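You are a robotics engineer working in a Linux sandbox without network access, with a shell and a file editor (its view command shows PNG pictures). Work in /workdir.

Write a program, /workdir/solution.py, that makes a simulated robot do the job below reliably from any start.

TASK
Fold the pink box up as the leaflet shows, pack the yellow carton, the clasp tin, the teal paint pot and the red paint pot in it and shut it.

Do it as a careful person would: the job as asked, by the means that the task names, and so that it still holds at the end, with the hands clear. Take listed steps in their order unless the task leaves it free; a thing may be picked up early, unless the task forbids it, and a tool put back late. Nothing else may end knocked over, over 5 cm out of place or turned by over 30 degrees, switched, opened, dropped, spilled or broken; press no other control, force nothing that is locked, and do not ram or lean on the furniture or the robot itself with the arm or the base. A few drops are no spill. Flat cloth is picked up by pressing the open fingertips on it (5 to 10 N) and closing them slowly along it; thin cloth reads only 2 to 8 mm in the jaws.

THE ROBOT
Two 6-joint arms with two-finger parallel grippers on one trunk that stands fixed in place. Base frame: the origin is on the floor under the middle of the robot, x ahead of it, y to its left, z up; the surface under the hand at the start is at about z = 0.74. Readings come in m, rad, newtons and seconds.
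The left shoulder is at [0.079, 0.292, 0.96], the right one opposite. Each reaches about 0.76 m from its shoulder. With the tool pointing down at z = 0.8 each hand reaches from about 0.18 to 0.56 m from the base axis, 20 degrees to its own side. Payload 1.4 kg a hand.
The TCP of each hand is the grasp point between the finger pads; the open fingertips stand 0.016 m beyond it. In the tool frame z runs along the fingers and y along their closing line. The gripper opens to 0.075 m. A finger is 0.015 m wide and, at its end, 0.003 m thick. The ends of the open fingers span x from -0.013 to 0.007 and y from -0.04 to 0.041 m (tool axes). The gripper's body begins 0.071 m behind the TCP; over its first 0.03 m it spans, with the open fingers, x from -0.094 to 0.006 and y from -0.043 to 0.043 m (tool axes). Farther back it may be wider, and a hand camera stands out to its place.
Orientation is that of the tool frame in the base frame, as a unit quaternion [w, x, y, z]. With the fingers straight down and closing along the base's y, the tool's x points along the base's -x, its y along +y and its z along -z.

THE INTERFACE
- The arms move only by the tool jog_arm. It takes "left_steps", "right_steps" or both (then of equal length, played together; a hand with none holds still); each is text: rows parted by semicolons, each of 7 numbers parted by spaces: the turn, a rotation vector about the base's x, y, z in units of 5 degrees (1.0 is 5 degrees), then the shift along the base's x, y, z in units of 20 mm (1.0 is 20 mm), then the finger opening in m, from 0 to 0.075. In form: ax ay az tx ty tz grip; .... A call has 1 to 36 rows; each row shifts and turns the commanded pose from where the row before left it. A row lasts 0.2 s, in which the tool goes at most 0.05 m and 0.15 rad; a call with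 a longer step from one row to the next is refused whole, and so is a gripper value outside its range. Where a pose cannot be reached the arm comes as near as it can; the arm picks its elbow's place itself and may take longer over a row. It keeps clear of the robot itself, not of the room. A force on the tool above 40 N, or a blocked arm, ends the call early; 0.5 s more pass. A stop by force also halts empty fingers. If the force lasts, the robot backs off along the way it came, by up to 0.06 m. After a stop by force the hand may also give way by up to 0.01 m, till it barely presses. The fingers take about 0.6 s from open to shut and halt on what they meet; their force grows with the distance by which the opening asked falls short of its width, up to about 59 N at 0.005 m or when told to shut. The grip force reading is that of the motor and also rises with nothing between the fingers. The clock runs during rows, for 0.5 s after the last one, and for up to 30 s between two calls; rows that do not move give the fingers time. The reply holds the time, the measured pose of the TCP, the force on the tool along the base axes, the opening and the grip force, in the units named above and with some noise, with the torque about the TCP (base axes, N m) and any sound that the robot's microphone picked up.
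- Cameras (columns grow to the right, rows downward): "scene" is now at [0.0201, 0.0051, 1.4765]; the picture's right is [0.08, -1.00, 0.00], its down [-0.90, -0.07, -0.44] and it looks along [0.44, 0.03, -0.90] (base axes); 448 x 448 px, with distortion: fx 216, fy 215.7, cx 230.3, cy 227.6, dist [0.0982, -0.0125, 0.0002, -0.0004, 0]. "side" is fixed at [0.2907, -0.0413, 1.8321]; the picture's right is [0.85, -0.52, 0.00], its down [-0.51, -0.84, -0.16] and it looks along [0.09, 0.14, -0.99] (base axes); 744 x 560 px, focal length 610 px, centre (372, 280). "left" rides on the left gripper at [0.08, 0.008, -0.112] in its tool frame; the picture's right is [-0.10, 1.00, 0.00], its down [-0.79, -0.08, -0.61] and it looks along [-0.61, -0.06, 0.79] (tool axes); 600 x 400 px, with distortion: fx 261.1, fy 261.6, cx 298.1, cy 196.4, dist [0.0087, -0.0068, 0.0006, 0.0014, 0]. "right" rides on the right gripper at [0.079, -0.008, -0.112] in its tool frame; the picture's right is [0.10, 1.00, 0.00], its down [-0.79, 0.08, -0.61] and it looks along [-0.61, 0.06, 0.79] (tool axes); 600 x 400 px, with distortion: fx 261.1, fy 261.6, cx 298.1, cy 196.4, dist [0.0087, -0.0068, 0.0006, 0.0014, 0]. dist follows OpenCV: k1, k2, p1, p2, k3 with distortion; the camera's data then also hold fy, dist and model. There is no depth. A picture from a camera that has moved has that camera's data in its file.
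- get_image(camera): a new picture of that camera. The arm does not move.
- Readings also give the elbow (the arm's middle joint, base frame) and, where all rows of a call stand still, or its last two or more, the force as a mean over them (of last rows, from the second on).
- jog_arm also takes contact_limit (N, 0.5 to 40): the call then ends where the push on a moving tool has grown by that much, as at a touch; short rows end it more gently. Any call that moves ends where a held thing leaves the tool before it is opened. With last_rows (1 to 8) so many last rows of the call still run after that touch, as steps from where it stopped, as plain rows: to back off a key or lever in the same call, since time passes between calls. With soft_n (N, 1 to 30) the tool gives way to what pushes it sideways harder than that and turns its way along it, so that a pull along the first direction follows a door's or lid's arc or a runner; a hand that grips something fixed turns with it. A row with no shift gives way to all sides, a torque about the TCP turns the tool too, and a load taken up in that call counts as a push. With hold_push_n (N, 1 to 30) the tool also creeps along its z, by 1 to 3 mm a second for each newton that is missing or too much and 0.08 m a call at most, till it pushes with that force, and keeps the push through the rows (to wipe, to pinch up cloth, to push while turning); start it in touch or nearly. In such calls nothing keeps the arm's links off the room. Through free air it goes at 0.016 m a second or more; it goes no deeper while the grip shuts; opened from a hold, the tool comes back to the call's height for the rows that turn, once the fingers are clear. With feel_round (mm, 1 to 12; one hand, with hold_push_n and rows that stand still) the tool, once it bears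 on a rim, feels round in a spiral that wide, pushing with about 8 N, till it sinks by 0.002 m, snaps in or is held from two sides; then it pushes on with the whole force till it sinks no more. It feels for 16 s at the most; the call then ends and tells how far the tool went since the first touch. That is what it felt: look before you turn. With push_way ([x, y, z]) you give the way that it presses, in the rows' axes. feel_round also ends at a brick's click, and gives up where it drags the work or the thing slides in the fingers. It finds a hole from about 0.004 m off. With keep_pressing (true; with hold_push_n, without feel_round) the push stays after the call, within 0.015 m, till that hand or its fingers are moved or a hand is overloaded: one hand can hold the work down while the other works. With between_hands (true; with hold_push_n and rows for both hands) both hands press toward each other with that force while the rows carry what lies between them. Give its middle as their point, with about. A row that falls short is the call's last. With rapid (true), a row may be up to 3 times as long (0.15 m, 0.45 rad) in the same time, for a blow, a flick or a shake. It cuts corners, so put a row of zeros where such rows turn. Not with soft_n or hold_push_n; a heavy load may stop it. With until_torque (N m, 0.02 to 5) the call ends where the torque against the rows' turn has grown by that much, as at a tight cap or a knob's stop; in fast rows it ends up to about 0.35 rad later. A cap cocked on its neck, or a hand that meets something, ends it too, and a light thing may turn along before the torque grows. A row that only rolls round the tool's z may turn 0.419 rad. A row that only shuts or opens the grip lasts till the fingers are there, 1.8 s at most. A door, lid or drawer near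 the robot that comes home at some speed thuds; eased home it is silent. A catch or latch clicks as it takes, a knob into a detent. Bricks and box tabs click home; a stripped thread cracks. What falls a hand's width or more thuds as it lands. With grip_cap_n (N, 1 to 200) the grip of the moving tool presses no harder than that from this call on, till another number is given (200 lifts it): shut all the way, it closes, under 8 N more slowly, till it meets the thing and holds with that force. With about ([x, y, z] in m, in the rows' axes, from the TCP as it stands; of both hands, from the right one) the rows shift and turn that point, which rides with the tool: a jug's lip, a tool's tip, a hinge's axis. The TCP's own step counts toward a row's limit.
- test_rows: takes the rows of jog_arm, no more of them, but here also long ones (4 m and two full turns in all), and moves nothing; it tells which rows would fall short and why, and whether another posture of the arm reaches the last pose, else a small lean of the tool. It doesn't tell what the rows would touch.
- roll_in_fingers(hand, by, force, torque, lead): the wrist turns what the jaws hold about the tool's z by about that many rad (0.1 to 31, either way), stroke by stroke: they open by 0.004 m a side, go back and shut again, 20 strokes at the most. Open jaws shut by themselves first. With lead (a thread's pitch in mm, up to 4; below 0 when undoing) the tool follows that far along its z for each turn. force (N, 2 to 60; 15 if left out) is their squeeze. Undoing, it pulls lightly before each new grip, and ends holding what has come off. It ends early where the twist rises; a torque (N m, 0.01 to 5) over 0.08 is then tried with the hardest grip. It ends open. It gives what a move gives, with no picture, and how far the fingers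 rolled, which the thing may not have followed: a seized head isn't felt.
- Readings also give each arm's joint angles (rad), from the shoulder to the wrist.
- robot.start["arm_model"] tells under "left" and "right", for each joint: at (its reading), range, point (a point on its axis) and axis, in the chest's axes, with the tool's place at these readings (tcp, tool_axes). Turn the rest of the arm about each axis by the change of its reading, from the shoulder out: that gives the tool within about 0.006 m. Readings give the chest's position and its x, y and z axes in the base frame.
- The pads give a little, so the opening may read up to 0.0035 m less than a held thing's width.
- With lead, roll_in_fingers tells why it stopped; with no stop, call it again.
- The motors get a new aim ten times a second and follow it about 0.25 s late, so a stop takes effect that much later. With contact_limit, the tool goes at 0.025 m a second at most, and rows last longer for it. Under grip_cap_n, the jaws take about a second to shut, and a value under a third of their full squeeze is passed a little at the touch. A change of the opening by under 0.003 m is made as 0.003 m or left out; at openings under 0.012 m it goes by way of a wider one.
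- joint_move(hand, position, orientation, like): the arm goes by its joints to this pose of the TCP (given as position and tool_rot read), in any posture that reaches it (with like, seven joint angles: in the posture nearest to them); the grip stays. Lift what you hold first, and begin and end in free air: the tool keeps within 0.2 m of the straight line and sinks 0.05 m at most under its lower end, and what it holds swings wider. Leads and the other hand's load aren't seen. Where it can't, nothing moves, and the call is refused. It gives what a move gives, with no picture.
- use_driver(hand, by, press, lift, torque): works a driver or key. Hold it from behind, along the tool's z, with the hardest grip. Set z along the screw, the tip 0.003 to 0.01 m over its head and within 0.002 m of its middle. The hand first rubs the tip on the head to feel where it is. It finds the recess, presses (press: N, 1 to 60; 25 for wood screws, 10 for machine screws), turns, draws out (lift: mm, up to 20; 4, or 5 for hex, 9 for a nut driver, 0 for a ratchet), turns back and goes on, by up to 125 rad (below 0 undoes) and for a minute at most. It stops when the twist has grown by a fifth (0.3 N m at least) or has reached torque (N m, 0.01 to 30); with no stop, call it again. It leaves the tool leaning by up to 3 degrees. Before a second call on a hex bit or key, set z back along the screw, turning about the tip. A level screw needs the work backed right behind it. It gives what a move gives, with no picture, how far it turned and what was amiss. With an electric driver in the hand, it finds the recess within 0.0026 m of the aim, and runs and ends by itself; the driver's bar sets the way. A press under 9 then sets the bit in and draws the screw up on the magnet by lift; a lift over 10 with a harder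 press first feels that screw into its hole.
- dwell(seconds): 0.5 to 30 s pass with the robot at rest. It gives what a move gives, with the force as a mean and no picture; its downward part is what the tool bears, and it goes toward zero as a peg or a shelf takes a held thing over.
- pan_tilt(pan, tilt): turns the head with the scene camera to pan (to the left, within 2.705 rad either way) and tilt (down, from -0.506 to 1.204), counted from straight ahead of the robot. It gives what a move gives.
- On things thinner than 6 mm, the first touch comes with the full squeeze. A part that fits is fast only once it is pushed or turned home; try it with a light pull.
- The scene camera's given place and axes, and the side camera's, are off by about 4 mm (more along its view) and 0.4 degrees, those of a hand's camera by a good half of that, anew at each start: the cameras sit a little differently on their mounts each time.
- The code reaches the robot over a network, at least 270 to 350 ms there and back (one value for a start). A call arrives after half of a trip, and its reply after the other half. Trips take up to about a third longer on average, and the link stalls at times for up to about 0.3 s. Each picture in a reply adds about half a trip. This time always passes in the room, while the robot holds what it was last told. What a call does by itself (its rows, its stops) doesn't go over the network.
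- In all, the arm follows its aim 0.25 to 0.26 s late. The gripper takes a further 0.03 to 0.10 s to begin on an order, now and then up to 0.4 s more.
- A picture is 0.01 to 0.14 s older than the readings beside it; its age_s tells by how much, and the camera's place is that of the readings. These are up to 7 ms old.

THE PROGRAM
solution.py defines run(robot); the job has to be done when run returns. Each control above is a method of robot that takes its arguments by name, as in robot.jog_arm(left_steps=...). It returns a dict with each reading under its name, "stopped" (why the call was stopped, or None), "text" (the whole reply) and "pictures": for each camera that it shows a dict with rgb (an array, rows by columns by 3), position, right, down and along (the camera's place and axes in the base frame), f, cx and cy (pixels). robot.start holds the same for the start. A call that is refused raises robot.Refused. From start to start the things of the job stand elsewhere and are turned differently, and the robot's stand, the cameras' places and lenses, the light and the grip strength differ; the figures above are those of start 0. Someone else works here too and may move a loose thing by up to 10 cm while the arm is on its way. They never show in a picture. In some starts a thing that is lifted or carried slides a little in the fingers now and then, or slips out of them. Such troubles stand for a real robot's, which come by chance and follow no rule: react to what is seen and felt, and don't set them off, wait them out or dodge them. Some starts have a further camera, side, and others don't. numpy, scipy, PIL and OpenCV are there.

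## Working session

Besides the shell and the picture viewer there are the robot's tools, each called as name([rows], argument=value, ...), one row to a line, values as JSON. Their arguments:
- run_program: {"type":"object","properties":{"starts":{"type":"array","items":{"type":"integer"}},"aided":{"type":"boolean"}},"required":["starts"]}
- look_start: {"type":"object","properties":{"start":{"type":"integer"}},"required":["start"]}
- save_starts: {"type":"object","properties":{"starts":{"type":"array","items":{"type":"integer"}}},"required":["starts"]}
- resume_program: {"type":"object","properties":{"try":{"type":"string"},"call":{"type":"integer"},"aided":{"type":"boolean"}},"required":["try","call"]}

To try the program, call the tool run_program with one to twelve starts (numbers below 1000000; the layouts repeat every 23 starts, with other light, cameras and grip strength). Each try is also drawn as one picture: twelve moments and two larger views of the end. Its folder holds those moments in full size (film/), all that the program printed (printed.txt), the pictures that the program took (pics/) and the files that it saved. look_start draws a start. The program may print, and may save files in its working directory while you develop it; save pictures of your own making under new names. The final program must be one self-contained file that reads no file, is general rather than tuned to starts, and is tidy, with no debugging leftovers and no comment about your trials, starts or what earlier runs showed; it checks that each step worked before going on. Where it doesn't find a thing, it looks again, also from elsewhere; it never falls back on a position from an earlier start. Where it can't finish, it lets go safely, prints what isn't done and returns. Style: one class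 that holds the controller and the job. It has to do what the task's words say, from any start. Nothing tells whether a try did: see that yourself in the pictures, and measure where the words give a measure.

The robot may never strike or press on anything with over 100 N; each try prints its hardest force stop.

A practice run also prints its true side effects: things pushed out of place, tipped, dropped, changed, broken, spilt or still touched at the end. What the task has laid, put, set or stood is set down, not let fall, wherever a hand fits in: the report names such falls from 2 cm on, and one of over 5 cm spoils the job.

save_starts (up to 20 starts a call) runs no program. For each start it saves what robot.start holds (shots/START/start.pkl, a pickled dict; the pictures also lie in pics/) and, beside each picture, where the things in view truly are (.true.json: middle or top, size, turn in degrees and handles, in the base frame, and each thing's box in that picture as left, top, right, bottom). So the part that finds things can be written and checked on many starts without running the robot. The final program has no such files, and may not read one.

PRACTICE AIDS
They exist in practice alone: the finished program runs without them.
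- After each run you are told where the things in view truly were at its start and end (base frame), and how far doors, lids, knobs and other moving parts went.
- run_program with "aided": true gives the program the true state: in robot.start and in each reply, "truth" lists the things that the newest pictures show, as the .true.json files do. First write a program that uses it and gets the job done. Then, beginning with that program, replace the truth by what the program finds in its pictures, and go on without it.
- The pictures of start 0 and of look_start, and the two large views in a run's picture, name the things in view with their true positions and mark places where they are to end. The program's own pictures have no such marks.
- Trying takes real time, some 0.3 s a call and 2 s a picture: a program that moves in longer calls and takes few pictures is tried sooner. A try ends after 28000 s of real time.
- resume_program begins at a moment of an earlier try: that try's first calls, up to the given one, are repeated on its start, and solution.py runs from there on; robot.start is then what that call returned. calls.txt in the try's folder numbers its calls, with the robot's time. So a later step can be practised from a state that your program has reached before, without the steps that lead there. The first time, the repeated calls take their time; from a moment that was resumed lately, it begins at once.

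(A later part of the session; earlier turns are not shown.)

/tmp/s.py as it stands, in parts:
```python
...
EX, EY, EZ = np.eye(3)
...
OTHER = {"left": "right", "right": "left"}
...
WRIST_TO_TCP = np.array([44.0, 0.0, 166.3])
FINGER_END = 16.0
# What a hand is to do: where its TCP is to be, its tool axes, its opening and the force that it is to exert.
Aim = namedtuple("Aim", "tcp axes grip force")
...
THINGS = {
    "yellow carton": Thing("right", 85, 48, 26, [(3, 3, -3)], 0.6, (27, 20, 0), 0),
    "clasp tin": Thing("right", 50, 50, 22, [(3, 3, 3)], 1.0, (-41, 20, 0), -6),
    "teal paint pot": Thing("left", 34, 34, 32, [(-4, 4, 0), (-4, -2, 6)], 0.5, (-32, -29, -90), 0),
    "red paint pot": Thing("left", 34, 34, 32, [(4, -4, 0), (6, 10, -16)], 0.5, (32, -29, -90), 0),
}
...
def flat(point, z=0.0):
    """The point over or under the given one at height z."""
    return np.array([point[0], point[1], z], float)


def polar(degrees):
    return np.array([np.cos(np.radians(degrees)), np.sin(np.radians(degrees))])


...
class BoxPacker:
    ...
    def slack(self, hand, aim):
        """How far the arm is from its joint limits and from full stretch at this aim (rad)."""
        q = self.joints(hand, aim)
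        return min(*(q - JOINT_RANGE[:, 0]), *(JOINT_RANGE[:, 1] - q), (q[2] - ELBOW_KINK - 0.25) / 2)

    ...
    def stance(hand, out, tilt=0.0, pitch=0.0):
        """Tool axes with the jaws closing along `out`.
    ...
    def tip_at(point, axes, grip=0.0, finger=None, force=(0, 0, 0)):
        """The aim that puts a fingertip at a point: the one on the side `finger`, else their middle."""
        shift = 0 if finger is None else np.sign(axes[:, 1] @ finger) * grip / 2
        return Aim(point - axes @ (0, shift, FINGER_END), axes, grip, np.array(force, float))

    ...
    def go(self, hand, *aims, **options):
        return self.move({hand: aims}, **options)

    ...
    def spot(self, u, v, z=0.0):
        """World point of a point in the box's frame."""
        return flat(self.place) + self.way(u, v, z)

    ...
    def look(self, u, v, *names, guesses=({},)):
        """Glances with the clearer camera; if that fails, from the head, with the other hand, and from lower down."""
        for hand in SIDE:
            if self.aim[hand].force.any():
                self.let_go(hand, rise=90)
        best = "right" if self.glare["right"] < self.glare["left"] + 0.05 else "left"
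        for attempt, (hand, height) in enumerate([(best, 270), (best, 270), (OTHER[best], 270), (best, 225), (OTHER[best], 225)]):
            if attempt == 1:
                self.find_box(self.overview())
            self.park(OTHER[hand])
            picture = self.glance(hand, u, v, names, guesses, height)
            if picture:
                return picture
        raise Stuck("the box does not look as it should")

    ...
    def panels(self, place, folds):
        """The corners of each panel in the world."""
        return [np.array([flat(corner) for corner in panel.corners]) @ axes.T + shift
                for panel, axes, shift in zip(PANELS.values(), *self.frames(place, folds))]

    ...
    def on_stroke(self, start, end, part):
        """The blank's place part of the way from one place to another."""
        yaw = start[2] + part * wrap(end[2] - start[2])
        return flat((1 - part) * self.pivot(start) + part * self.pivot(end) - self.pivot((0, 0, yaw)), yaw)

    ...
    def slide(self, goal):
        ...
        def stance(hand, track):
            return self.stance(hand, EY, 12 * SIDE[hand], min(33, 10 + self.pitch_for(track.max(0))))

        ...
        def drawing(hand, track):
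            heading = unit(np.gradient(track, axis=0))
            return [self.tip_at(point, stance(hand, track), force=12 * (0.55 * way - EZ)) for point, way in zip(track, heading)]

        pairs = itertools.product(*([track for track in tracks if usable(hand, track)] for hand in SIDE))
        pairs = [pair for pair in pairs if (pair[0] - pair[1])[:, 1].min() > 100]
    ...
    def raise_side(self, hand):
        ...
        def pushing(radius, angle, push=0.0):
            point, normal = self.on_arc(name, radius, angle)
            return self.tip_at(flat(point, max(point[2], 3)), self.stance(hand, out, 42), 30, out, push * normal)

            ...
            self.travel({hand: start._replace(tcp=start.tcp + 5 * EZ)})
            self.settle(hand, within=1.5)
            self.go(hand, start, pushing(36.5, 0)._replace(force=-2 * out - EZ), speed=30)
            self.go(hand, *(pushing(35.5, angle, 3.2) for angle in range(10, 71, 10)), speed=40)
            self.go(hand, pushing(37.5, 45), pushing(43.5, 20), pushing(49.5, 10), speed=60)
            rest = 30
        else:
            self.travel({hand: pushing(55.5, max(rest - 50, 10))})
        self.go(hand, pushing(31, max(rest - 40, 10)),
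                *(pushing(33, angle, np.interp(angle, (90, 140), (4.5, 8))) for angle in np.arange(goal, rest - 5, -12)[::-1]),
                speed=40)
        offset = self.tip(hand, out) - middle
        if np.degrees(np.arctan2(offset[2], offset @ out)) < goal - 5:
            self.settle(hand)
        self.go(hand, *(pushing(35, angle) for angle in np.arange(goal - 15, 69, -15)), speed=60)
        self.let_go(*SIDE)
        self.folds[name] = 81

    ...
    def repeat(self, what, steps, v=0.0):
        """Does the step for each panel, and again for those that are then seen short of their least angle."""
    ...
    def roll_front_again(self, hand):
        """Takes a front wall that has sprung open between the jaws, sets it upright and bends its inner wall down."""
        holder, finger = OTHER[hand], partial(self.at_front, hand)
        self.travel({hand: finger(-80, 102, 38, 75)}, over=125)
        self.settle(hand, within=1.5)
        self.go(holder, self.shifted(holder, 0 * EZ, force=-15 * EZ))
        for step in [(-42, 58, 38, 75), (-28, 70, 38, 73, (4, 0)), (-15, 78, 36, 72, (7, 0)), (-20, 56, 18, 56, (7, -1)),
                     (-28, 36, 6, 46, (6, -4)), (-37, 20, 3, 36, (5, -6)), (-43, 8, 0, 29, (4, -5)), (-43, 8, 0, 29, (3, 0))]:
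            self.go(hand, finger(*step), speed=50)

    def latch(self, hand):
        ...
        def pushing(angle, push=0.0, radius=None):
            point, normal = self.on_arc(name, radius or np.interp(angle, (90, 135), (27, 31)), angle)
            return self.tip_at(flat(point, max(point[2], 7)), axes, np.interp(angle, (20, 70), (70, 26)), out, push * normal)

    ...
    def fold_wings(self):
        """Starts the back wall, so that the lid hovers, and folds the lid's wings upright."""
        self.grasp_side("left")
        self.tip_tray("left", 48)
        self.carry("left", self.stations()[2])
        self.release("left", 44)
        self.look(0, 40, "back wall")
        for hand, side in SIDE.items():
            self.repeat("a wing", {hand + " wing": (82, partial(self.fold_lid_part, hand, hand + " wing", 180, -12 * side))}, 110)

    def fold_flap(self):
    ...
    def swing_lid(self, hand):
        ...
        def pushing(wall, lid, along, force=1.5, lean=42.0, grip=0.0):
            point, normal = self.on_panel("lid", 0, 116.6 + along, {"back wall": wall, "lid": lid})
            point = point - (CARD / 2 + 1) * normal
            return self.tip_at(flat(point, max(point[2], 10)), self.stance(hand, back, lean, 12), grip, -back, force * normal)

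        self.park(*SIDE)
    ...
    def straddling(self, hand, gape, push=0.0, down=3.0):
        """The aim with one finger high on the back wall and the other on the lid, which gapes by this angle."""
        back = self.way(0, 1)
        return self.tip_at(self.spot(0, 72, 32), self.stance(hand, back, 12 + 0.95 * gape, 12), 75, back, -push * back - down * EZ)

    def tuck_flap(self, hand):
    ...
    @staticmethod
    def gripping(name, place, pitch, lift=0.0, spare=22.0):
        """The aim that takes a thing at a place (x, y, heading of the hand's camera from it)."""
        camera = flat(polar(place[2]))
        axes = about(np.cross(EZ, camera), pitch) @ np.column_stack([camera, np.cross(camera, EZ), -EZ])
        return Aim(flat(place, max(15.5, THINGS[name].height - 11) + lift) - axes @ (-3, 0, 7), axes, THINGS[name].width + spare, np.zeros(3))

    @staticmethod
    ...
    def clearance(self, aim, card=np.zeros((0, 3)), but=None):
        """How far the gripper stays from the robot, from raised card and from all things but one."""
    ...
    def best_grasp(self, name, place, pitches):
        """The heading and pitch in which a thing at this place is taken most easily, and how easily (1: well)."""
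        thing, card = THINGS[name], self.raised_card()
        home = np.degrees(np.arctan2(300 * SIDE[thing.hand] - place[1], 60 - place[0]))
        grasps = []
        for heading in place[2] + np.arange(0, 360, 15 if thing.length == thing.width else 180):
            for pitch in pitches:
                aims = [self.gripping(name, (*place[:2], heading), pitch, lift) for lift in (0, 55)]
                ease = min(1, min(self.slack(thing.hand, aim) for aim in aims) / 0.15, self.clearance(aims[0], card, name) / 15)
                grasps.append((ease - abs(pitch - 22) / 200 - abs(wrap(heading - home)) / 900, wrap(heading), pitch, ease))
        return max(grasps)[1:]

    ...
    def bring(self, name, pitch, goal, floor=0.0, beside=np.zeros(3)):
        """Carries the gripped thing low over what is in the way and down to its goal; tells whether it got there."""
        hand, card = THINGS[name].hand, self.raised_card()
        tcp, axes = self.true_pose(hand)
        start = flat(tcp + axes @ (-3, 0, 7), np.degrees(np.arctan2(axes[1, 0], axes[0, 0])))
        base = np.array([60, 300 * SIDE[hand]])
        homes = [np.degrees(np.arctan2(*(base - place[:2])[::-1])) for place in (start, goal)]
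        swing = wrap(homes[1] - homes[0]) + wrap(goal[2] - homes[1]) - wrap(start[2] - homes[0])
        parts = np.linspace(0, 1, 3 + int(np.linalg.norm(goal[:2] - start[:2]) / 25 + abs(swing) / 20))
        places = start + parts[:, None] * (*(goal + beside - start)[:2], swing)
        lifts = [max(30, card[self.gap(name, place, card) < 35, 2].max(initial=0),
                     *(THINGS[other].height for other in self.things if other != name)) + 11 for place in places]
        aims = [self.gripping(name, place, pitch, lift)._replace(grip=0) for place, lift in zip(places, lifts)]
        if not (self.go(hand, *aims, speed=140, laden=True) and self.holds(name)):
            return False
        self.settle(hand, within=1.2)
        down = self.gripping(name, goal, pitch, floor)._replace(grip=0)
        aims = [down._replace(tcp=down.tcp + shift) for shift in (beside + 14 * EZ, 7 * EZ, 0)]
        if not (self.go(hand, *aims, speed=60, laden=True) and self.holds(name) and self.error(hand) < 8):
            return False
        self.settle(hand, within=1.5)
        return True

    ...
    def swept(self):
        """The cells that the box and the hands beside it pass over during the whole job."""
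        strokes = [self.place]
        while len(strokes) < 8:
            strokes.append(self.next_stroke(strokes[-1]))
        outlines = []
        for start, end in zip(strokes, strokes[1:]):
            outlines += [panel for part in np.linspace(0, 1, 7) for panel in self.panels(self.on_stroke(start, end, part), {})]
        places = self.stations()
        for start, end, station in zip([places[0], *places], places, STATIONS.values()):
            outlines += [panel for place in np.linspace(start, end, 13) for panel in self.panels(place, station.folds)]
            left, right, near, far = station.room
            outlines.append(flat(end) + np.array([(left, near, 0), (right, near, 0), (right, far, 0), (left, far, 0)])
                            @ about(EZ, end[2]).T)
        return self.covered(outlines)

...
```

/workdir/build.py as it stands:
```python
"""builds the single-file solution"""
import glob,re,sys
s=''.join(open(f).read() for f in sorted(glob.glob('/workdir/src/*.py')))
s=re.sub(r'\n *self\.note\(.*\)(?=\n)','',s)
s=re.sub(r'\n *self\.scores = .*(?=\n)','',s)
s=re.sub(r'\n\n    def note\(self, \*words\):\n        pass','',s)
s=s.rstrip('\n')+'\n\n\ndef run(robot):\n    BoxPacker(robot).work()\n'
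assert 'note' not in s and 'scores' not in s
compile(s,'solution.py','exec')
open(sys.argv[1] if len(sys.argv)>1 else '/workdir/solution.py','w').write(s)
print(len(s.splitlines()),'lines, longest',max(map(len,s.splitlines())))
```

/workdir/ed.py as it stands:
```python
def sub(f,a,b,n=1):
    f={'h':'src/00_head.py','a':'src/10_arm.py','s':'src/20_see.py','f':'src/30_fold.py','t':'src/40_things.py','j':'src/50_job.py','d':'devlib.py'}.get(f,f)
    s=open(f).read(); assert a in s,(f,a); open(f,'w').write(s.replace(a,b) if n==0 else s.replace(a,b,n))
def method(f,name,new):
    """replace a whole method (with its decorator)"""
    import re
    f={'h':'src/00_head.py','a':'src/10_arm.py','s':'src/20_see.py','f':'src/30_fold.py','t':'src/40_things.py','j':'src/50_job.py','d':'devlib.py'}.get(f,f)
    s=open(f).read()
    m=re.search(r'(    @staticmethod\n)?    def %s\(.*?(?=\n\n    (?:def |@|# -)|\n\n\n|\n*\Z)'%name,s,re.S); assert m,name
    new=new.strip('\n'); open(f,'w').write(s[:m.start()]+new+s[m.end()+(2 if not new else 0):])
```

```bash
cd /workdir && cat > e1.py <<'EOF'
from ed import *
sub('s','''        for attempt, (hand, height) in enumerate([(best, 270), (best, 270), (OTHER[best], 270), (best, 225), (OTHER[best], 225)]):
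''','''        views = (best, 270), (best, 270), (OTHER[best], 270), (best, 225), (OTHER[best], 225)
        for attempt, (hand, height) in enumerate(views):
''')
sub('f','''            return [self.tip_at(point, stance(hand, track), force=12 * (0.55 * way - EZ)) for point, way in zip(track, heading)]
''','''            return [self.tip_at(point, stance(hand, track), force=12 * (0.55 * way - EZ))
                    for point, way in zip(track, heading)]
''')
sub('f','''        self.go(hand, pushing(31, max(rest - 40, 10)),
                *(pushing(33, angle, np.interp(angle, (90, 140), (4.5, 8))) for angle in np.arange(goal, rest - 5, -12)[::-1]),
                speed=40)
''','''        angles = np.arange(goal, rest - 5, -12)[::-1]
        self.go(hand, pushing(31, max(rest - 40, 10)),
                *(pushing(33, angle, np.interp(angle, (90, 140), (4.5, 8))) for angle in angles), speed=40)
''')
sub('f','''                     (-28, 36, 6, 46, (6, -4)), (-37, 20, 3, 36, (5, -6)), (-43, 8, 0, 29, (4, -5)), (-43, 8, 0, 29, (3, 0))]:
''','''                     (-28, 36, 6, 46, (6, -4)), (-37, 20, 3, 36, (5, -6)), (-43, 8, 0, 29, (4, -5)),
                     (-43, 8, 0, 29, (3, 0))]:
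''')
sub('f','''            self.repeat("a wing", {hand + " wing": (82, partial(self.fold_lid_part, hand, hand + " wing", 180, -12 * side))}, 110)
''','''            name = hand + " wing"
            self.repeat("a wing", {name: (82, partial(self.fold_lid_part, hand, name, 180, -12 * side))}, 110)
''')
sub('f','''            return self.tip_at(flat(point, max(point[2], 10)), self.stance(hand, back, lean, 12), grip, -back, force * normal)
''','''            axes = self.stance(hand, back, lean, 12)
            return self.tip_at(flat(point, max(point[2], 10)), axes, grip, -back, force * normal)
''')
sub('f','''        return self.tip_at(self.spot(0, 72, 32), self.stance(hand, back, 12 + 0.95 * gape, 12), 75, back, -push * back - down * EZ)
''','''        axes = self.stance(hand, back, 12 + 0.95 * gape, 12)
        return self.tip_at(self.spot(0, 72, 32), axes, 75, back, -push * back - down * EZ)
''')
sub('t','''    def gripping(name, place, pitch, lift=0.0, spare=22.0):''','''    def gripping(name, place, pitch, lift=0.0):''')
sub('t','''        camera = flat(polar(place[2]))
''','''        thing, camera = THINGS[name], flat(polar(place[2]))
''')
sub('t','''        return Aim(flat(place, max(15.5, THINGS[name].height - 11) + lift) - axes @ (-3, 0, 7), axes, THINGS[name].width + spare, np.zeros(3))
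''','''        return Aim(flat(place, max(15.5, thing.height - 11) + lift) - axes @ PADS, axes, thing.width + 22.0, np.zeros(3))
''')
sub('t','''flat(tcp + axes @ (-3, 0, 7),''','''flat(tcp + axes @ PADS,''')
sub('h','''FINGER_END = 16.0
''','''# How far the fingers reach beyond the TCP, and where their pads hold a thing (tool axes).
FINGER_END, PADS = 16.0, (-3, 0, 7)
''')
sub('t','''                ease = min(1, min(self.slack(thing.hand, aim) for aim in aims) / 0.15, self.clearance(aims[0], card, name) / 15)
''','''                slack = min(self.slack(thing.hand, aim) for aim in aims)
                ease = min(1, slack / 0.15, self.clearance(aims[0], card, name) / 15)
''')
sub('t','''            outlines += [panel for part in np.linspace(0, 1, 7) for panel in self.panels(self.on_stroke(start, end, part), {})]
''','''            for part in np.linspace(0, 1, 7):
                outlines += self.panels(self.on_stroke(start, end, part), {})
''')
EOF
PYTHONPATH=/workdir python e1.py && grep -n "spare" src/*.py | head; python build.py /tmp/s.py; cat solution.py
```

```text
src/40_things.py:301:    def spare_place(self, name, pitch, swept):
src/40_things.py:323:            self.put(name, pitch, self.spare_place(name, pitch, swept))
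1695 lines, longest 125
import sys; sys.path.insert(0,'/workdir')
from devlib import *
def run(robot):
    play(robot)
```

run_program(starts=[98,99,102,103,104,105,106,109,110,111,123,124], aided=true)

```text
start 98: the program ran to its end; ended at 926 s after 486 calls; force stops 0; side effects: none; picture: runs/083_start98/film.png
truly, at the start (base frame, m): pink box middle [0.42, -0.022, 0.741], turned -106.0 degrees; yellow carton middle [0.284, -0.298, 0.753], turned -34.0 degrees; pink box inside top [0.422, -0.023, 0.743], turned -106.0 degrees; clasp tin middle [0.523, -0.281, 0.751], turned -56.0 degrees; teal paint pot middle [0.553, 0.125, 0.756], turned 108.0 degrees; red paint pot middle [0.29, 0.164, 0.756], turned -164.0 degrees; pink box left front ear middle [0.358, 0.11, 0.741], turned to -0.0 degrees (shut 90.0, open 0.0); pink box right side middle [0.39, -0.127, 0.741], turned to 0.0 degrees (shut 90.0, open 0.0); pink box wall top middle [0.305, 0.011, 0.741], turned to -0.0 degrees (shut 90.0, open 0.0); pink box front wall middle [0.33, 0.004, 0.741], turned to -0.0 degrees (shut 90.0, open 0.0); pink box inner wall middle [0.281, 0.018, 0.741], turned to 0.0 degrees (shut 90.0, open 0.0); pink box right front ear middle [0.297, -0.1, 0.741], turned to -0.0 degrees (shut 90.0, open 0.0); pink box left side middle [0.451, 0.083, 0.741], turned to 0.0 degrees (shut 90.0, open 0.0); pink box right back ear middle [0.48, -0.153, 0.741], turned to 0.0 degrees (shut 90.0, open 0.0); pink box back wall middle [0.511, -0.048, 0.741], turned to -0.0 degrees (shut 90.0, open 0.0); pink box left back ear middle [0.541, 0.056, 0.741], turned to 0.0 degrees (shut 90.0, open 0.0)
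truly, at the end (base frame, m): pink box middle [0.391, 0.084, 0.741], turned -179.0 degrees; yellow carton middle [0.366, 0.067, 0.756], turned 1.0 degrees; pink box inside top [0.391, 0.083, 0.743], turned -179.0 degrees; clasp tin middle [0.435, 0.068, 0.754], turned -56.0 degrees; teal paint pot middle [0.424, 0.117, 0.759], turned 34.0 degrees; red paint pot middle [0.359, 0.116, 0.759], turned 152.0 degrees; green clay dish middle [0.29, 0.326, 0.751], turned -90.0 degrees; price tag middle [0.375, 0.37, 0.765], turned -90.0 degrees; pink box right front ear middle [0.331, 0.151, 0.764], turned to 89.6 degrees (shut 90.0, open 0.0); pink box wall top middle [0.39, 0.153, 0.787], turned to 81.2 degrees (shut 90.0, open 0.0); pink clay dish middle [0.29, 0.414, 0.751], turned -90.0 degrees; card holder middle [0.375, 0.37, 0.747], turned -90.0 degrees; stepped side panel middle [0.501, 0.332, 0.854], turned -90.0 degrees; pink box front wall middle [0.389, 0.156, 0.764], turned to 89.4 degrees (shut 90.0, open 0.0); pink box inner wall middle [0.39, 0.149, 0.765], turned to 97.8 degrees (shut 90.0, open 0.0); pink box lid flap middle [0.39, 0.145, 0.763], turned to 87.5 degrees (shut 90.0, open 0.0)
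truly, parts that move: pink box left front ear turns from 90 (shut) to 0 (open) degrees: -0 at the start, -26.7 to 147.9 on the way, 89.6 at the end; pink box right side turns from 90 (shut) to 0 (open) degrees: 0 at the start, 0 to 147.2 on the way, 89.4 at the end; pink box wall top turns from 90 (shut) to 0 (open) degrees: -0 at the start, -0 to 98.3 on the way, 81.2 at the end; pink box front wall turns from 90 (shut) to 0 (open) degrees: -0 at the start, -0 to 90.7 on the way, 89.4 at the end; pink box inner wall turns from 90 (shut) to 0 (open) degrees: 0 at the start, 0 to 107.6 on the way, 97.8 at the end; pink box right front ear turns from 90 (shut) to 0 (open) degrees: -0 at the start, -28.5 to 147.3 on the way, 89.6 at the end; pink box left side turns from 90 (shut) to 0 (open) degrees: 0 at the start, 0 to 145.8 on the way, 89.5 at the end; pink box right back ear turns from 90 (shut) to 0 (open) degrees: 0 at the start, -28.5 to 164 on the way, 89.5 at the end
survey#44 clear_the_way#70 lay_blank#80 fold_sides#128 fold_ears#180 fold_front#225 fold_wings#289 fold_flap#320 pack_all#451 close#478 t926

start 99: the program ran to its end; ended at 889 s after 466 calls; force stops 0; side effects: none; picture: runs/083_start99/film.png
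truly, at the start (base frame, m): pink box middle [0.454, 0.056, 0.741], turned -90.0 degrees; yellow carton middle [0.575, -0.137, 0.753], turned 44.0 degrees; pink box inside top [0.456, 0.056, 0.743], turned -90.0 degrees; clasp tin middle [0.394, -0.148, 0.751], turned 115.0 degrees; teal paint pot middle [0.393, 0.245, 0.756], turned 75.0 degrees; red paint pot middle [0.547, 0.218, 0.756], turned -141.0 degrees; pink box left front ear middle [0.358, 0.166, 0.741], turned to -0.0 degrees (shut 90.0, open 0.0); pink box right front ear middle [0.356, -0.052, 0.741], turned to -0.0 degrees (shut 90.0, open 0.0); pink box left side middle [0.455, 0.165, 0.741], turned to 0.0 degrees (shut 90.0, open 0.0); pink box front wall middle [0.36, 0.057, 0.741], turned to -0.0 degrees (shut 90.0, open 0.0); pink box wall top middle [0.334, 0.057, 0.741], turned to -0.0 degrees (shut 90.0, open 0.0); pink box inner wall middle [0.308, 0.057, 0.741], turned to -0.0 degrees (shut 90.0, open 0.0); pink box right side middle [0.453, -0.053, 0.741], turned to 0.0 degrees (shut 90.0, open 0.0); pink box left back ear middle [0.548, 0.165, 0.741], turned to 0.0 degrees (shut 90.0, open 0.0); pink box back wall middle [0.548, 0.056, 0.741], turned to -0.0 degrees (shut 90.0, open 0.0); pink box right back ear middle [0.547, -0.053, 0.741], turned to 0.0 degrees (shut 90.0, open 0.0)
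truly, at the end (base frame, m): pink box middle [0.404, 0.108, 0.741], turned 180.0 degrees; yellow carton middle [0.378, 0.088, 0.756], turned 0.0 degrees; pink box inside top [0.404, 0.106, 0.743], turned 180.0 degrees; clasp tin middle [0.446, 0.087, 0.754], turned 84.0 degrees; red paint pot middle [0.374, 0.135, 0.759], turned 144.0 degrees; pink box wall top middle [0.404, 0.177, 0.787], turned to 81.5 degrees (shut 90.0, open 0.0); pink box right side middle [0.317, 0.108, 0.764], turned to 89.4 degrees (shut 90.0, open 0.0); pink box front wall middle [0.404, 0.18, 0.764], turned to 89.4 degrees (shut 90.0, open 0.0); pink box right lid wing middle [0.325, 0.104, 0.767], turned to 99.3 degrees (shut 90.0, open 0.0); pink box inner wall middle [0.404, 0.173, 0.765], turned to 97.5 degrees (shut 90.0, open 0.0); pink box lid flap middle [0.404, 0.169, 0.763], turned to 86.4 degrees (shut 90.0, open 0.0); pink box lid middle [0.404, 0.102, 0.784], turned to 93.5 degrees (shut 90.0, open 0.0); pink box left front ear middle [0.462, 0.177, 0.764], turned to 89.6 degrees (shut 90.0, open 0.0); green clay dish middle [0.39, 0.476, 0.751], turned -90.0 degrees; pink box right back ear middle [0.343, 0.04, 0.764], turned to 89.4 degrees (shut 90.0, open 0.0); pink box back wall middle [0.404, 0.036, 0.764], turned to 88.6 degrees (shut 90.0, open 0.0)
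truly, parts that move: pink box left front ear turns from 90 (shut) to 0 (open) degrees: -0 at the start, -21.3 to 150.3 on the way, 89.6 at the end; pink box right front ear turns from 90 (shut) to 0 (open) degrees: -0 at the start, -29.4 to 151.9 on the way, 89.6 at the end; pink box left side turns from 90 (shut) to 0 (open) degrees: 0 at the start, 0 to 143.9 on the way, 89.7 at the end; pink box front wall turns from 90 (shut) to 0 (open) degrees: -0 at the start, -0.1 to 90.7 on the way, 89.4 at the end; pink box wall top turns from 90 (shut) to 0 (open) degrees: -0 at the start, -0 to 98.4 on the way, 81.5 at the end; pink box inner wall turns from 90 (shut) to 0 (open) degrees: -0 at the start, -0 to 107.3 on the way, 97.5 at the end; pink box right side turns from 90 (shut) to 0 (open) degrees: 0 at the start, -0.1 to 147.5 on the way, 89.4 at the end; pink box left back ear turns from 90 (shut) to 0 (open) degrees: 0 at the start, -21.3 to 162.7 on the way, 89.5 at the end
survey#44 clear_the_way#97 lay_blank#105 fold_sides#155 fold_ears#206 fold_front#256 fold_wings#323 fold_flap#352 pack_all#430 close#458 t889

start 102: the program ran to its end; ended at 819 s after 456 calls; force stops 0; side effects: none; picture: runs/083_start102/film.png
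truly, at the start (base frame, m): pink box middle [0.364, 0.107, 0.741], turned -62.0 degrees; yellow carton middle [0.516, -0.107, 0.753], turned 5.0 degrees; pink box inside top [0.366, 0.108, 0.743], turned -62.0 degrees; clasp tin middle [0.355, -0.149, 0.751], turned 8.0 degrees; teal paint pot middle [0.207, 0.249, 0.756], turned 67.0 degrees; red paint pot middle [0.314, 0.336, 0.756], turned -92.0 degrees; pink box right front ear middle [0.33, -0.034, 0.741], turned to -0.0 degrees (shut 90.0, open 0.0); pink box inner wall middle [0.236, 0.04, 0.741], turned to 0.0 degrees (shut 90.0, open 0.0); pink box wall top middle [0.258, 0.052, 0.741], turned to -0.0 degrees (shut 90.0, open 0.0); pink box front wall middle [0.281, 0.064, 0.741], turned to -0.0 degrees (shut 90.0, open 0.0); pink box left side middle [0.314, 0.204, 0.741], turned to 0.0 degrees (shut 90.0, open 0.0); pink box right side middle [0.415, 0.011, 0.741], turned to 0.0 degrees (shut 90.0, open 0.0); pink box left back ear middle [0.397, 0.247, 0.741], turned to 0.0 degrees (shut 90.0, open 0.0); pink box left front ear middle [0.228, 0.159, 0.741], turned to -0.0 degrees (shut 90.0, open 0.0); pink box back wall middle [0.448, 0.151, 0.741], turned to -0.0 degrees (shut 90.0, open 0.0); pink box left lid wing middle [0.483, 0.282, 0.741], turned to 0.0 degrees (shut 90.0, open 0.0)
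truly, at the end (base frame, m): pink box middle [0.396, 0.104, 0.741], turned 180.0 degrees; yellow carton middle [0.371, 0.088, 0.756], turned 0.0 degrees; pink box inside top [0.396, 0.102, 0.743], turned 180.0 degrees; clasp tin middle [0.44, 0.084, 0.754], turned -22.0 degrees; teal paint pot middle [0.207, 0.249, 0.756], turned 67.0 degrees; red paint pot middle [0.314, 0.336, 0.756], turned -92.0 degrees; pink box right front ear middle [0.338, 0.173, 0.765], turned to 89.6 degrees (shut 90.0, open 0.0); pink box right side middle [0.309, 0.104, 0.764], turned to 88.7 degrees (shut 90.0, open 0.0); pink box wall top middle [0.396, 0.173, 0.787], turned to 80.8 degrees (shut 90.0, open 0.0); pink box front wall middle [0.396, 0.176, 0.764], turned to 89.4 degrees (shut 90.0, open 0.0); pink box inner wall middle [0.396, 0.169, 0.765], turned to 98.1 degrees (shut 90.0, open 0.0); green clay dish middle [0.24, 0.476, 0.751], turned -90.0 degrees; pink box right back ear middle [0.335, 0.034, 0.764], turned to 85.4 degrees (shut 90.0, open 0.0); pink box left front ear middle [0.454, 0.172, 0.764], turned to 89.6 degrees (shut 90.0, open 0.0); pink box lid flap middle [0.396, -0.148, 0.8], turned to 52.5 degrees (shut 90.0, open 0.0); price tag middle [0.325, 0.52, 0.765], turned -90.0 degrees
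truly, parts that move: pink box right front ear turns from 90 (shut) to 0 (open) degrees: -0 at the start, -26.8 to 149.5 on the way, 89.6 at the end; pink box inner wall turns from 90 (shut) to 0 (open) degrees: 0 at the start, 0 to 108 on the way, 98.1 at the end; pink box wall top turns from 90 (shut) to 0 (open) degrees: -0 at the start, -0 to 98.4 on the way, 80.8 at the end; pink box front wall turns from 90 (shut) to 0 (open) degrees: -0 at the start, -0 to 90.7 on the way, 89.4 at the end; pink box left side turns from 90 (shut) to 0 (open) degrees: 0 at the start, 0 to 137.1 on the way, 89.7 at the end; pink box right side turns from 90 (shut) to 0 (open) degrees: 0 at the start, -0.1 to 146.1 on the way, 88.7 at the end; pink box left back ear turns from 90 (shut) to 0 (open) degrees: 0 at the start, -4 to 167 on the way, 86.7 at the end; pink box left front ear turns from 90 (shut) to 0 (open) degrees: -0 at the start, -4 to 152.6 on the way, 89.6 at the end
Trouble: an arm was stopped on its way
Trouble: an arm was stopped on its way
Trouble: an arm was stopped on its way
survey#44 clear_the_way#72 lay_blank#92 fold_sides#152 fold_ears#207 fold_front#252 fold_wings#324 fold_flap#355 FAIL#456 pack_all: Stuck('gave up') t818

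start 103: the program ran to its end; ended at 901 s after 491 calls; force stops 0; side effects: kit clasps was dropped, not set down; clasp tin was let fall 9 cm into its place; picture: runs/083_start103/film.png
truly, at the start (base frame, m): pink box middle [0.401, -0.045, 0.741], turned -85.0 degrees; yellow carton middle [0.39, -0.256, 0.753], turned 164.0 degrees; pink box inside top [0.402, -0.045, 0.743], turned -85.0 degrees; clasp tin middle [0.626, -0.236, 0.751], turned -83.0 degrees; teal paint pot middle [0.258, 0.203, 0.756], turned -8.0 degrees; red paint pot middle [0.453, 0.166, 0.756], turned 67.0 degrees; pink box left front ear middle [0.295, 0.056, 0.741], turned to -0.0 degrees (shut 90.0, open 0.0); pink box left side middle [0.392, 0.064, 0.741], turned to 0.0 degrees (shut 90.0, open 0.0); pink box right front ear middle [0.313, -0.162, 0.741], turned to -0.0 degrees (shut 90.0, open 0.0); pink box front wall middle [0.307, -0.053, 0.741], turned to -0.0 degrees (shut 90.0, open 0.0); pink box wall top middle [0.281, -0.055, 0.741], turned to -0.0 degrees (shut 90.0, open 0.0); pink box inner wall middle [0.255, -0.057, 0.741], turned to 0.0 degrees (shut 90.0, open 0.0); pink box left back ear middle [0.485, 0.071, 0.741], turned to 0.0 degrees (shut 90.0, open 0.0); pink box right side middle [0.41, -0.154, 0.741], turned to 0.0 degrees (shut 90.0, open 0.0); pink box back wall middle [0.494, -0.037, 0.741], turned to -0.0 degrees (shut 90.0, open 0.0); pink box right back ear middle [0.503, -0.146, 0.741], turned to 0.0 degrees (shut 90.0, open 0.0)
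truly, at the end (base frame, m): pink box middle [0.409, 0.035, 0.741], turned 179.0 degrees; yellow carton middle [0.384, 0.016, 0.756], turned 179.0 degrees; pink box inside top [0.409, 0.033, 0.743], turned 179.0 degrees; clasp tin middle [0.512, -0.188, 0.751], turned -110.0 degrees; teal paint pot middle [0.443, 0.067, 0.759], turned -23.0 degrees; red paint pot middle [0.377, 0.065, 0.759], turned -9.0 degrees; green clay dish middle [0.29, 0.376, 0.751], turned -90.0 degrees; price tag middle [0.375, 0.42, 0.765], turned -90.0 degrees; stepped side panel middle [0.5, 0.382, 0.854], turned -90.0 degrees; pink clay dish middle [0.29, 0.464, 0.751], turned -90.0 degrees; card holder middle [0.375, 0.42, 0.747], turned -90.0 degrees; pink box wall top middle [0.41, 0.103, 0.787], turned to 81.7 degrees (shut 90.0, open 0.0); pink box front wall middle [0.41, 0.107, 0.764], turned to 89.4 degrees (shut 90.0, open 0.0); pink box inner wall middle [0.41, 0.099, 0.765], turned to 97.3 degrees (shut 90.0, open 0.0); pink box lid flap middle [0.41, 0.095, 0.764], turned to 85.2 degrees (shut 90.0, open 0.0); stepped side panel middle [0.5, 0.458, 0.854], turned -90.0 degrees
truly, parts that move: pink box left front ear turns from 90 (shut) to 0 (open) degrees: -0 at the start, -20.7 to 147.4 on the way, 89.6 at the end; pink box left side turns from 90 (shut) to 0 (open) degrees: 0 at the start, 0 to 143.7 on the way, 89.6 at the end; pink box right front ear turns from 90 (shut) to 0 (open) degrees: -0 at the start, -18 to 149.1 on the way, 89.6 at the end; pink box front wall turns from 90 (shut) to 0 (open) degrees: -0 at the start, -0 to 90.7 on the way, 89.4 at the end; pink box wall top turns from 90 (shut) to 0 (open) degrees: -0 at the start, -0 to 98.1 on the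 way, 81.7 at the end; pink box inner wall turns from 90 (shut) to 0 (open) degrees: 0 at the start, 0 to 109.2 on the way, 97.3 at the end; pink box left back ear turns from 90 (shut) to 0 (open) degrees: 0 at the start, -20.7 to 162.9 on the way, 89.4 at the end; pink box right side turns from 90 (shut) to 0 (open) degrees: 0 at the start, 0 to 143.1 on the way, 89.5 at the end
survey#47 clear_the_way#93 lay_blank#102 fold_sides#151 fold_ears#203 fold_front#251 fold_wings#330 fold_flap#363 pack_all#453 close#483 t900

start 104: the program ran to its end; ended at 1217 s after 638 calls; force stops 0; side effects: none; picture: runs/083_start104/film.png
truly, at the start (base frame, m): pink box middle [0.491, -0.089, 0.741], turned -29.0 degrees; yellow carton middle [0.289, -0.225, 0.753], turned 3.0 degrees; pink box inside top [0.492, -0.088, 0.743], turned -29.0 degrees; clasp tin middle [0.264, -0.104, 0.751], turned -89.0 degrees; teal paint pot middle [0.383, 0.337, 0.756], turned -53.0 degrees; red paint pot middle [0.405, 0.197, 0.756], turned -18.0 degrees; pink box left front ear middle [0.349, -0.12, 0.741], turned to -0.0 degrees (shut 90.0, open 0.0); pink box left back ear middle [0.442, 0.046, 0.741], turned to 0.0 degrees (shut 90.0, open 0.0); pink box left side middle [0.396, -0.036, 0.741], turned to 0.0 degrees (shut 90.0, open 0.0); pink box wall top middle [0.432, -0.194, 0.741], turned to -0.0 degrees (shut 90.0, open 0.0); pink box inner wall middle [0.419, -0.216, 0.741], turned to 0.0 degrees (shut 90.0, open 0.0); pink box front wall middle [0.445, -0.171, 0.741], turned to -0.0 degrees (shut 90.0, open 0.0); pink box left lid wing middle [0.497, 0.121, 0.741], turned to 0.0 degrees (shut 90.0, open 0.0); pink box back wall middle [0.537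, -0.007, 0.741], turned to -0.0 degrees (shut 90.0, open 0.0); pink box lid middle [0.581, 0.07, 0.741], turned to 0.0 degrees (shut 90.0, open 0.0); pink box right front ear middle [0.538, -0.227, 0.741], turned to -0.0 degrees (shut 90.0, open 0.0)
truly, at the end (base frame, m): pink box middle [0.491, -0.089, 0.741], turned -29.0 degrees; yellow carton middle [0.27, -0.173, 0.753], turned 0.0 degrees; pink box inside top [0.492, -0.088, 0.743], turned -29.0 degrees; clasp tin middle [0.264, -0.104, 0.751], turned -89.0 degrees; teal paint pot middle [0.383, 0.337, 0.756], turned -53.0 degrees; red paint pot middle [0.406, 0.263, 0.756], turned -3.0 degrees; green clay dish middle [0.24, 0.426, 0.751], turned -90.0 degrees; stepped side panel middle [0.45, 0.432, 0.854], turned -90.0 degrees; price tag middle [0.325, 0.47, 0.765], turned -90.0 degrees; pink box inner wall middle [0.419, -0.216, 0.741], turned to 0.0 degrees (shut 90.0, open 0.0); pink box left front ear middle [0.349, -0.12, 0.741], turned to -0.0 degrees (shut 90.0, open 0.0); card holder middle [0.325, 0.47, 0.747], turned -90.0 degrees; pink box wall top middle [0.432, -0.194, 0.741], turned to -0.0 degrees (shut 90.0, open 0.0); stepped side panel middle [0.45, 0.508, 0.854], turned -90.0 degrees; pink box front wall middle [0.445, -0.171, 0.741], turned to -0.0 degrees (shut 90.0, open 0.0); pink clay dish middle [0.24, 0.514, 0.751], turned -90.0 degrees
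truly, parts that move: pink box left front ear turns from 90 (shut) to 0 (open) degrees: -0 at the start, -0 to -0 on the way, -0 at the end; pink box left back ear turns from 90 (shut) to 0 (open) degrees: 0 at the start, 0 to 0 on the way, 0 at the end; pink box left side turns from 90 (shut) to 0 (open) degrees: 0 at the start, 0 to 0 on the way, 0 at the end; pink box wall top turns from 90 (shut) to 0 (open) degrees: -0 at the start, -0 to -0 on the way, -0 at the end; pink box inner wall turns from 90 (shut) to 0 (open) degrees: 0 at the start, 0 to 0 on the way, 0 at the end; pink box front wall turns from 90 (shut) to 0 (open) degrees: -0 at the start, -0 to -0 on the way, -0 at the end; pink box left lid wing turns from 90 (shut) to 0 (open) degrees: 0 at the start, 0 to 0 on the way, 0 at the end; pink box back wall turns from 90 (shut) to 0 (open) degrees: -0 at the start, -0 to -0 on the way, -0 at the end
Trouble: the table could not be cleared for the box
Trouble: the table could not be cleared for the box
Trouble: the table could not be cleared for the box
survey#44 FAIL#638 clear_the_way: Stuck('gave up') t1217

start 105: the program ran to its end; ended at 896 s after 471 calls; force stops 0; side effects: none; picture: runs/083_start105/film.png
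truly, at the start (base frame, m): pink box middle [0.47, 0.037, 0.741], turned -124.0 degrees; yellow carton middle [0.498, -0.249, 0.753], turned -66.0 degrees; pink box inside top [0.471, 0.036, 0.743], turned -124.0 degrees; clasp tin middle [0.342, -0.253, 0.751], turned -171.0 degrees; teal paint pot middle [0.502, 0.291, 0.756], turned 9.0 degrees; red paint pot middle [0.559, 0.239, 0.756], turned 113.0 degrees; pink clay dish middle [0.34, 0.514, 0.751], turned -90.0 degrees; green cat key ring middle [0.33, 0.637, 0.773], turned -90.0 degrees; folded t-shirt middle [0.45, -0.563, 0.771], turned -89.0 degrees; price tag middle [0.425, 0.47, 0.765], turned -90.0 degrees; blue bear key ring middle [0.39, 0.637, 0.773], turned -90.0 degrees; folded t-shirt middle [0.441, -0.56, 0.75], turned -91.0 degrees; green clay dish middle [0.34, 0.426, 0.751], turned -90.0 degrees; card holder middle [0.425, 0.47, 0.747], turned -90.0 degrees; stepped side panel middle [0.55, 0.508, 0.854], turned -90.0 degrees; stepped side panel middle [0.55, 0.432, 0.854], turned -90.0 degrees
truly, at the end (base frame, m): pink box middle [0.413, 0.065, 0.741], turned -180.0 degrees; yellow carton middle [0.388, 0.046, 0.756], turned 1.0 degrees; pink box inside top [0.413, 0.064, 0.743], turned -180.0 degrees; clasp tin middle [0.457, 0.046, 0.754], turned -171.0 degrees; teal paint pot middle [0.446, 0.098, 0.759], turned -81.0 degrees; red paint pot middle [0.383, 0.097, 0.759], turned 24.0 degrees; pink box right front ear middle [0.355, 0.134, 0.764], turned to 89.6 degrees (shut 90.0, open 0.0); pink box wall top middle [0.413, 0.134, 0.787], turned to 81.4 degrees (shut 90.0, open 0.0); green clay dish middle [0.34, 0.426, 0.751], turned -90.0 degrees; pink box front wall middle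 [0.413, 0.137, 0.764], turned to 89.4 degrees (shut 90.0, open 0.0); pink box inner wall middle [0.413, 0.13, 0.765], turned to 97.6 degrees (shut 90.0, open 0.0); pink box lid flap middle [0.413, 0.126, 0.762], turned to 85.2 degrees (shut 90.0, open 0.0); pink box right side middle [0.327, 0.065, 0.764], turned to 89.6 degrees (shut 90.0, open 0.0); pink box right lid wing middle [0.334, 0.061, 0.767], turned to 99.5 degrees (shut 90.0, open 0.0); price tag middle [0.425, 0.47, 0.765], turned -90.0 degrees; pink box lid middle [0.413, 0.059, 0.783], turned to 94.6 degrees (shut 90.0, open 0.0)
truly, parts that move: pink box inner wall turns from 90 (shut) to 0 (open) degrees: 0 at the start, 0 to 107.7 on the way, 97.6 at the end; pink box wall top turns from 90 (shut) to 0 (open) degrees: -0 at the start, -0 to 98.3 on the way, 81.4 at the end; pink box left front ear turns from 90 (shut) to 0 (open) degrees: -0 at the start, -17.8 to 149.3 on the way, 89.6 at the end; pink box front wall turns from 90 (shut) to 0 (open) degrees: -0 at the start, -0 to 90.7 on the way, 89.4 at the end; pink box right side turns from 90 (shut) to 0 (open) degrees: 0 at the start, 0 to 147 on the way, 89.6 at the end; pink box right front ear turns from 90 (shut) to 0 (open) degrees: -0 at the start, -28.3 to 148.9 on the way, 89.6 at the end; pink box right back ear turns from 90 (shut) to 0 (open) degrees: 0 at the start, -28.3 to 164.3 on the way, 90.6 at the end; pink box back wall turns from 90 (shut) to 0 (open) degrees: -0 at the start, -0 to 90.6 on the way, 88.1 at the end
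survey#44 clear_the_way#90 lay_blank#106 fold_sides#161 fold_ears#212 fold_front#259 fold_wings#327 fold_flap#357 pack_all#435 close#463 t896

start 106: the program ran to its end; ended at 891 s after 480 calls; force stops 0; side effects: none; picture: runs/083_start106/film.png
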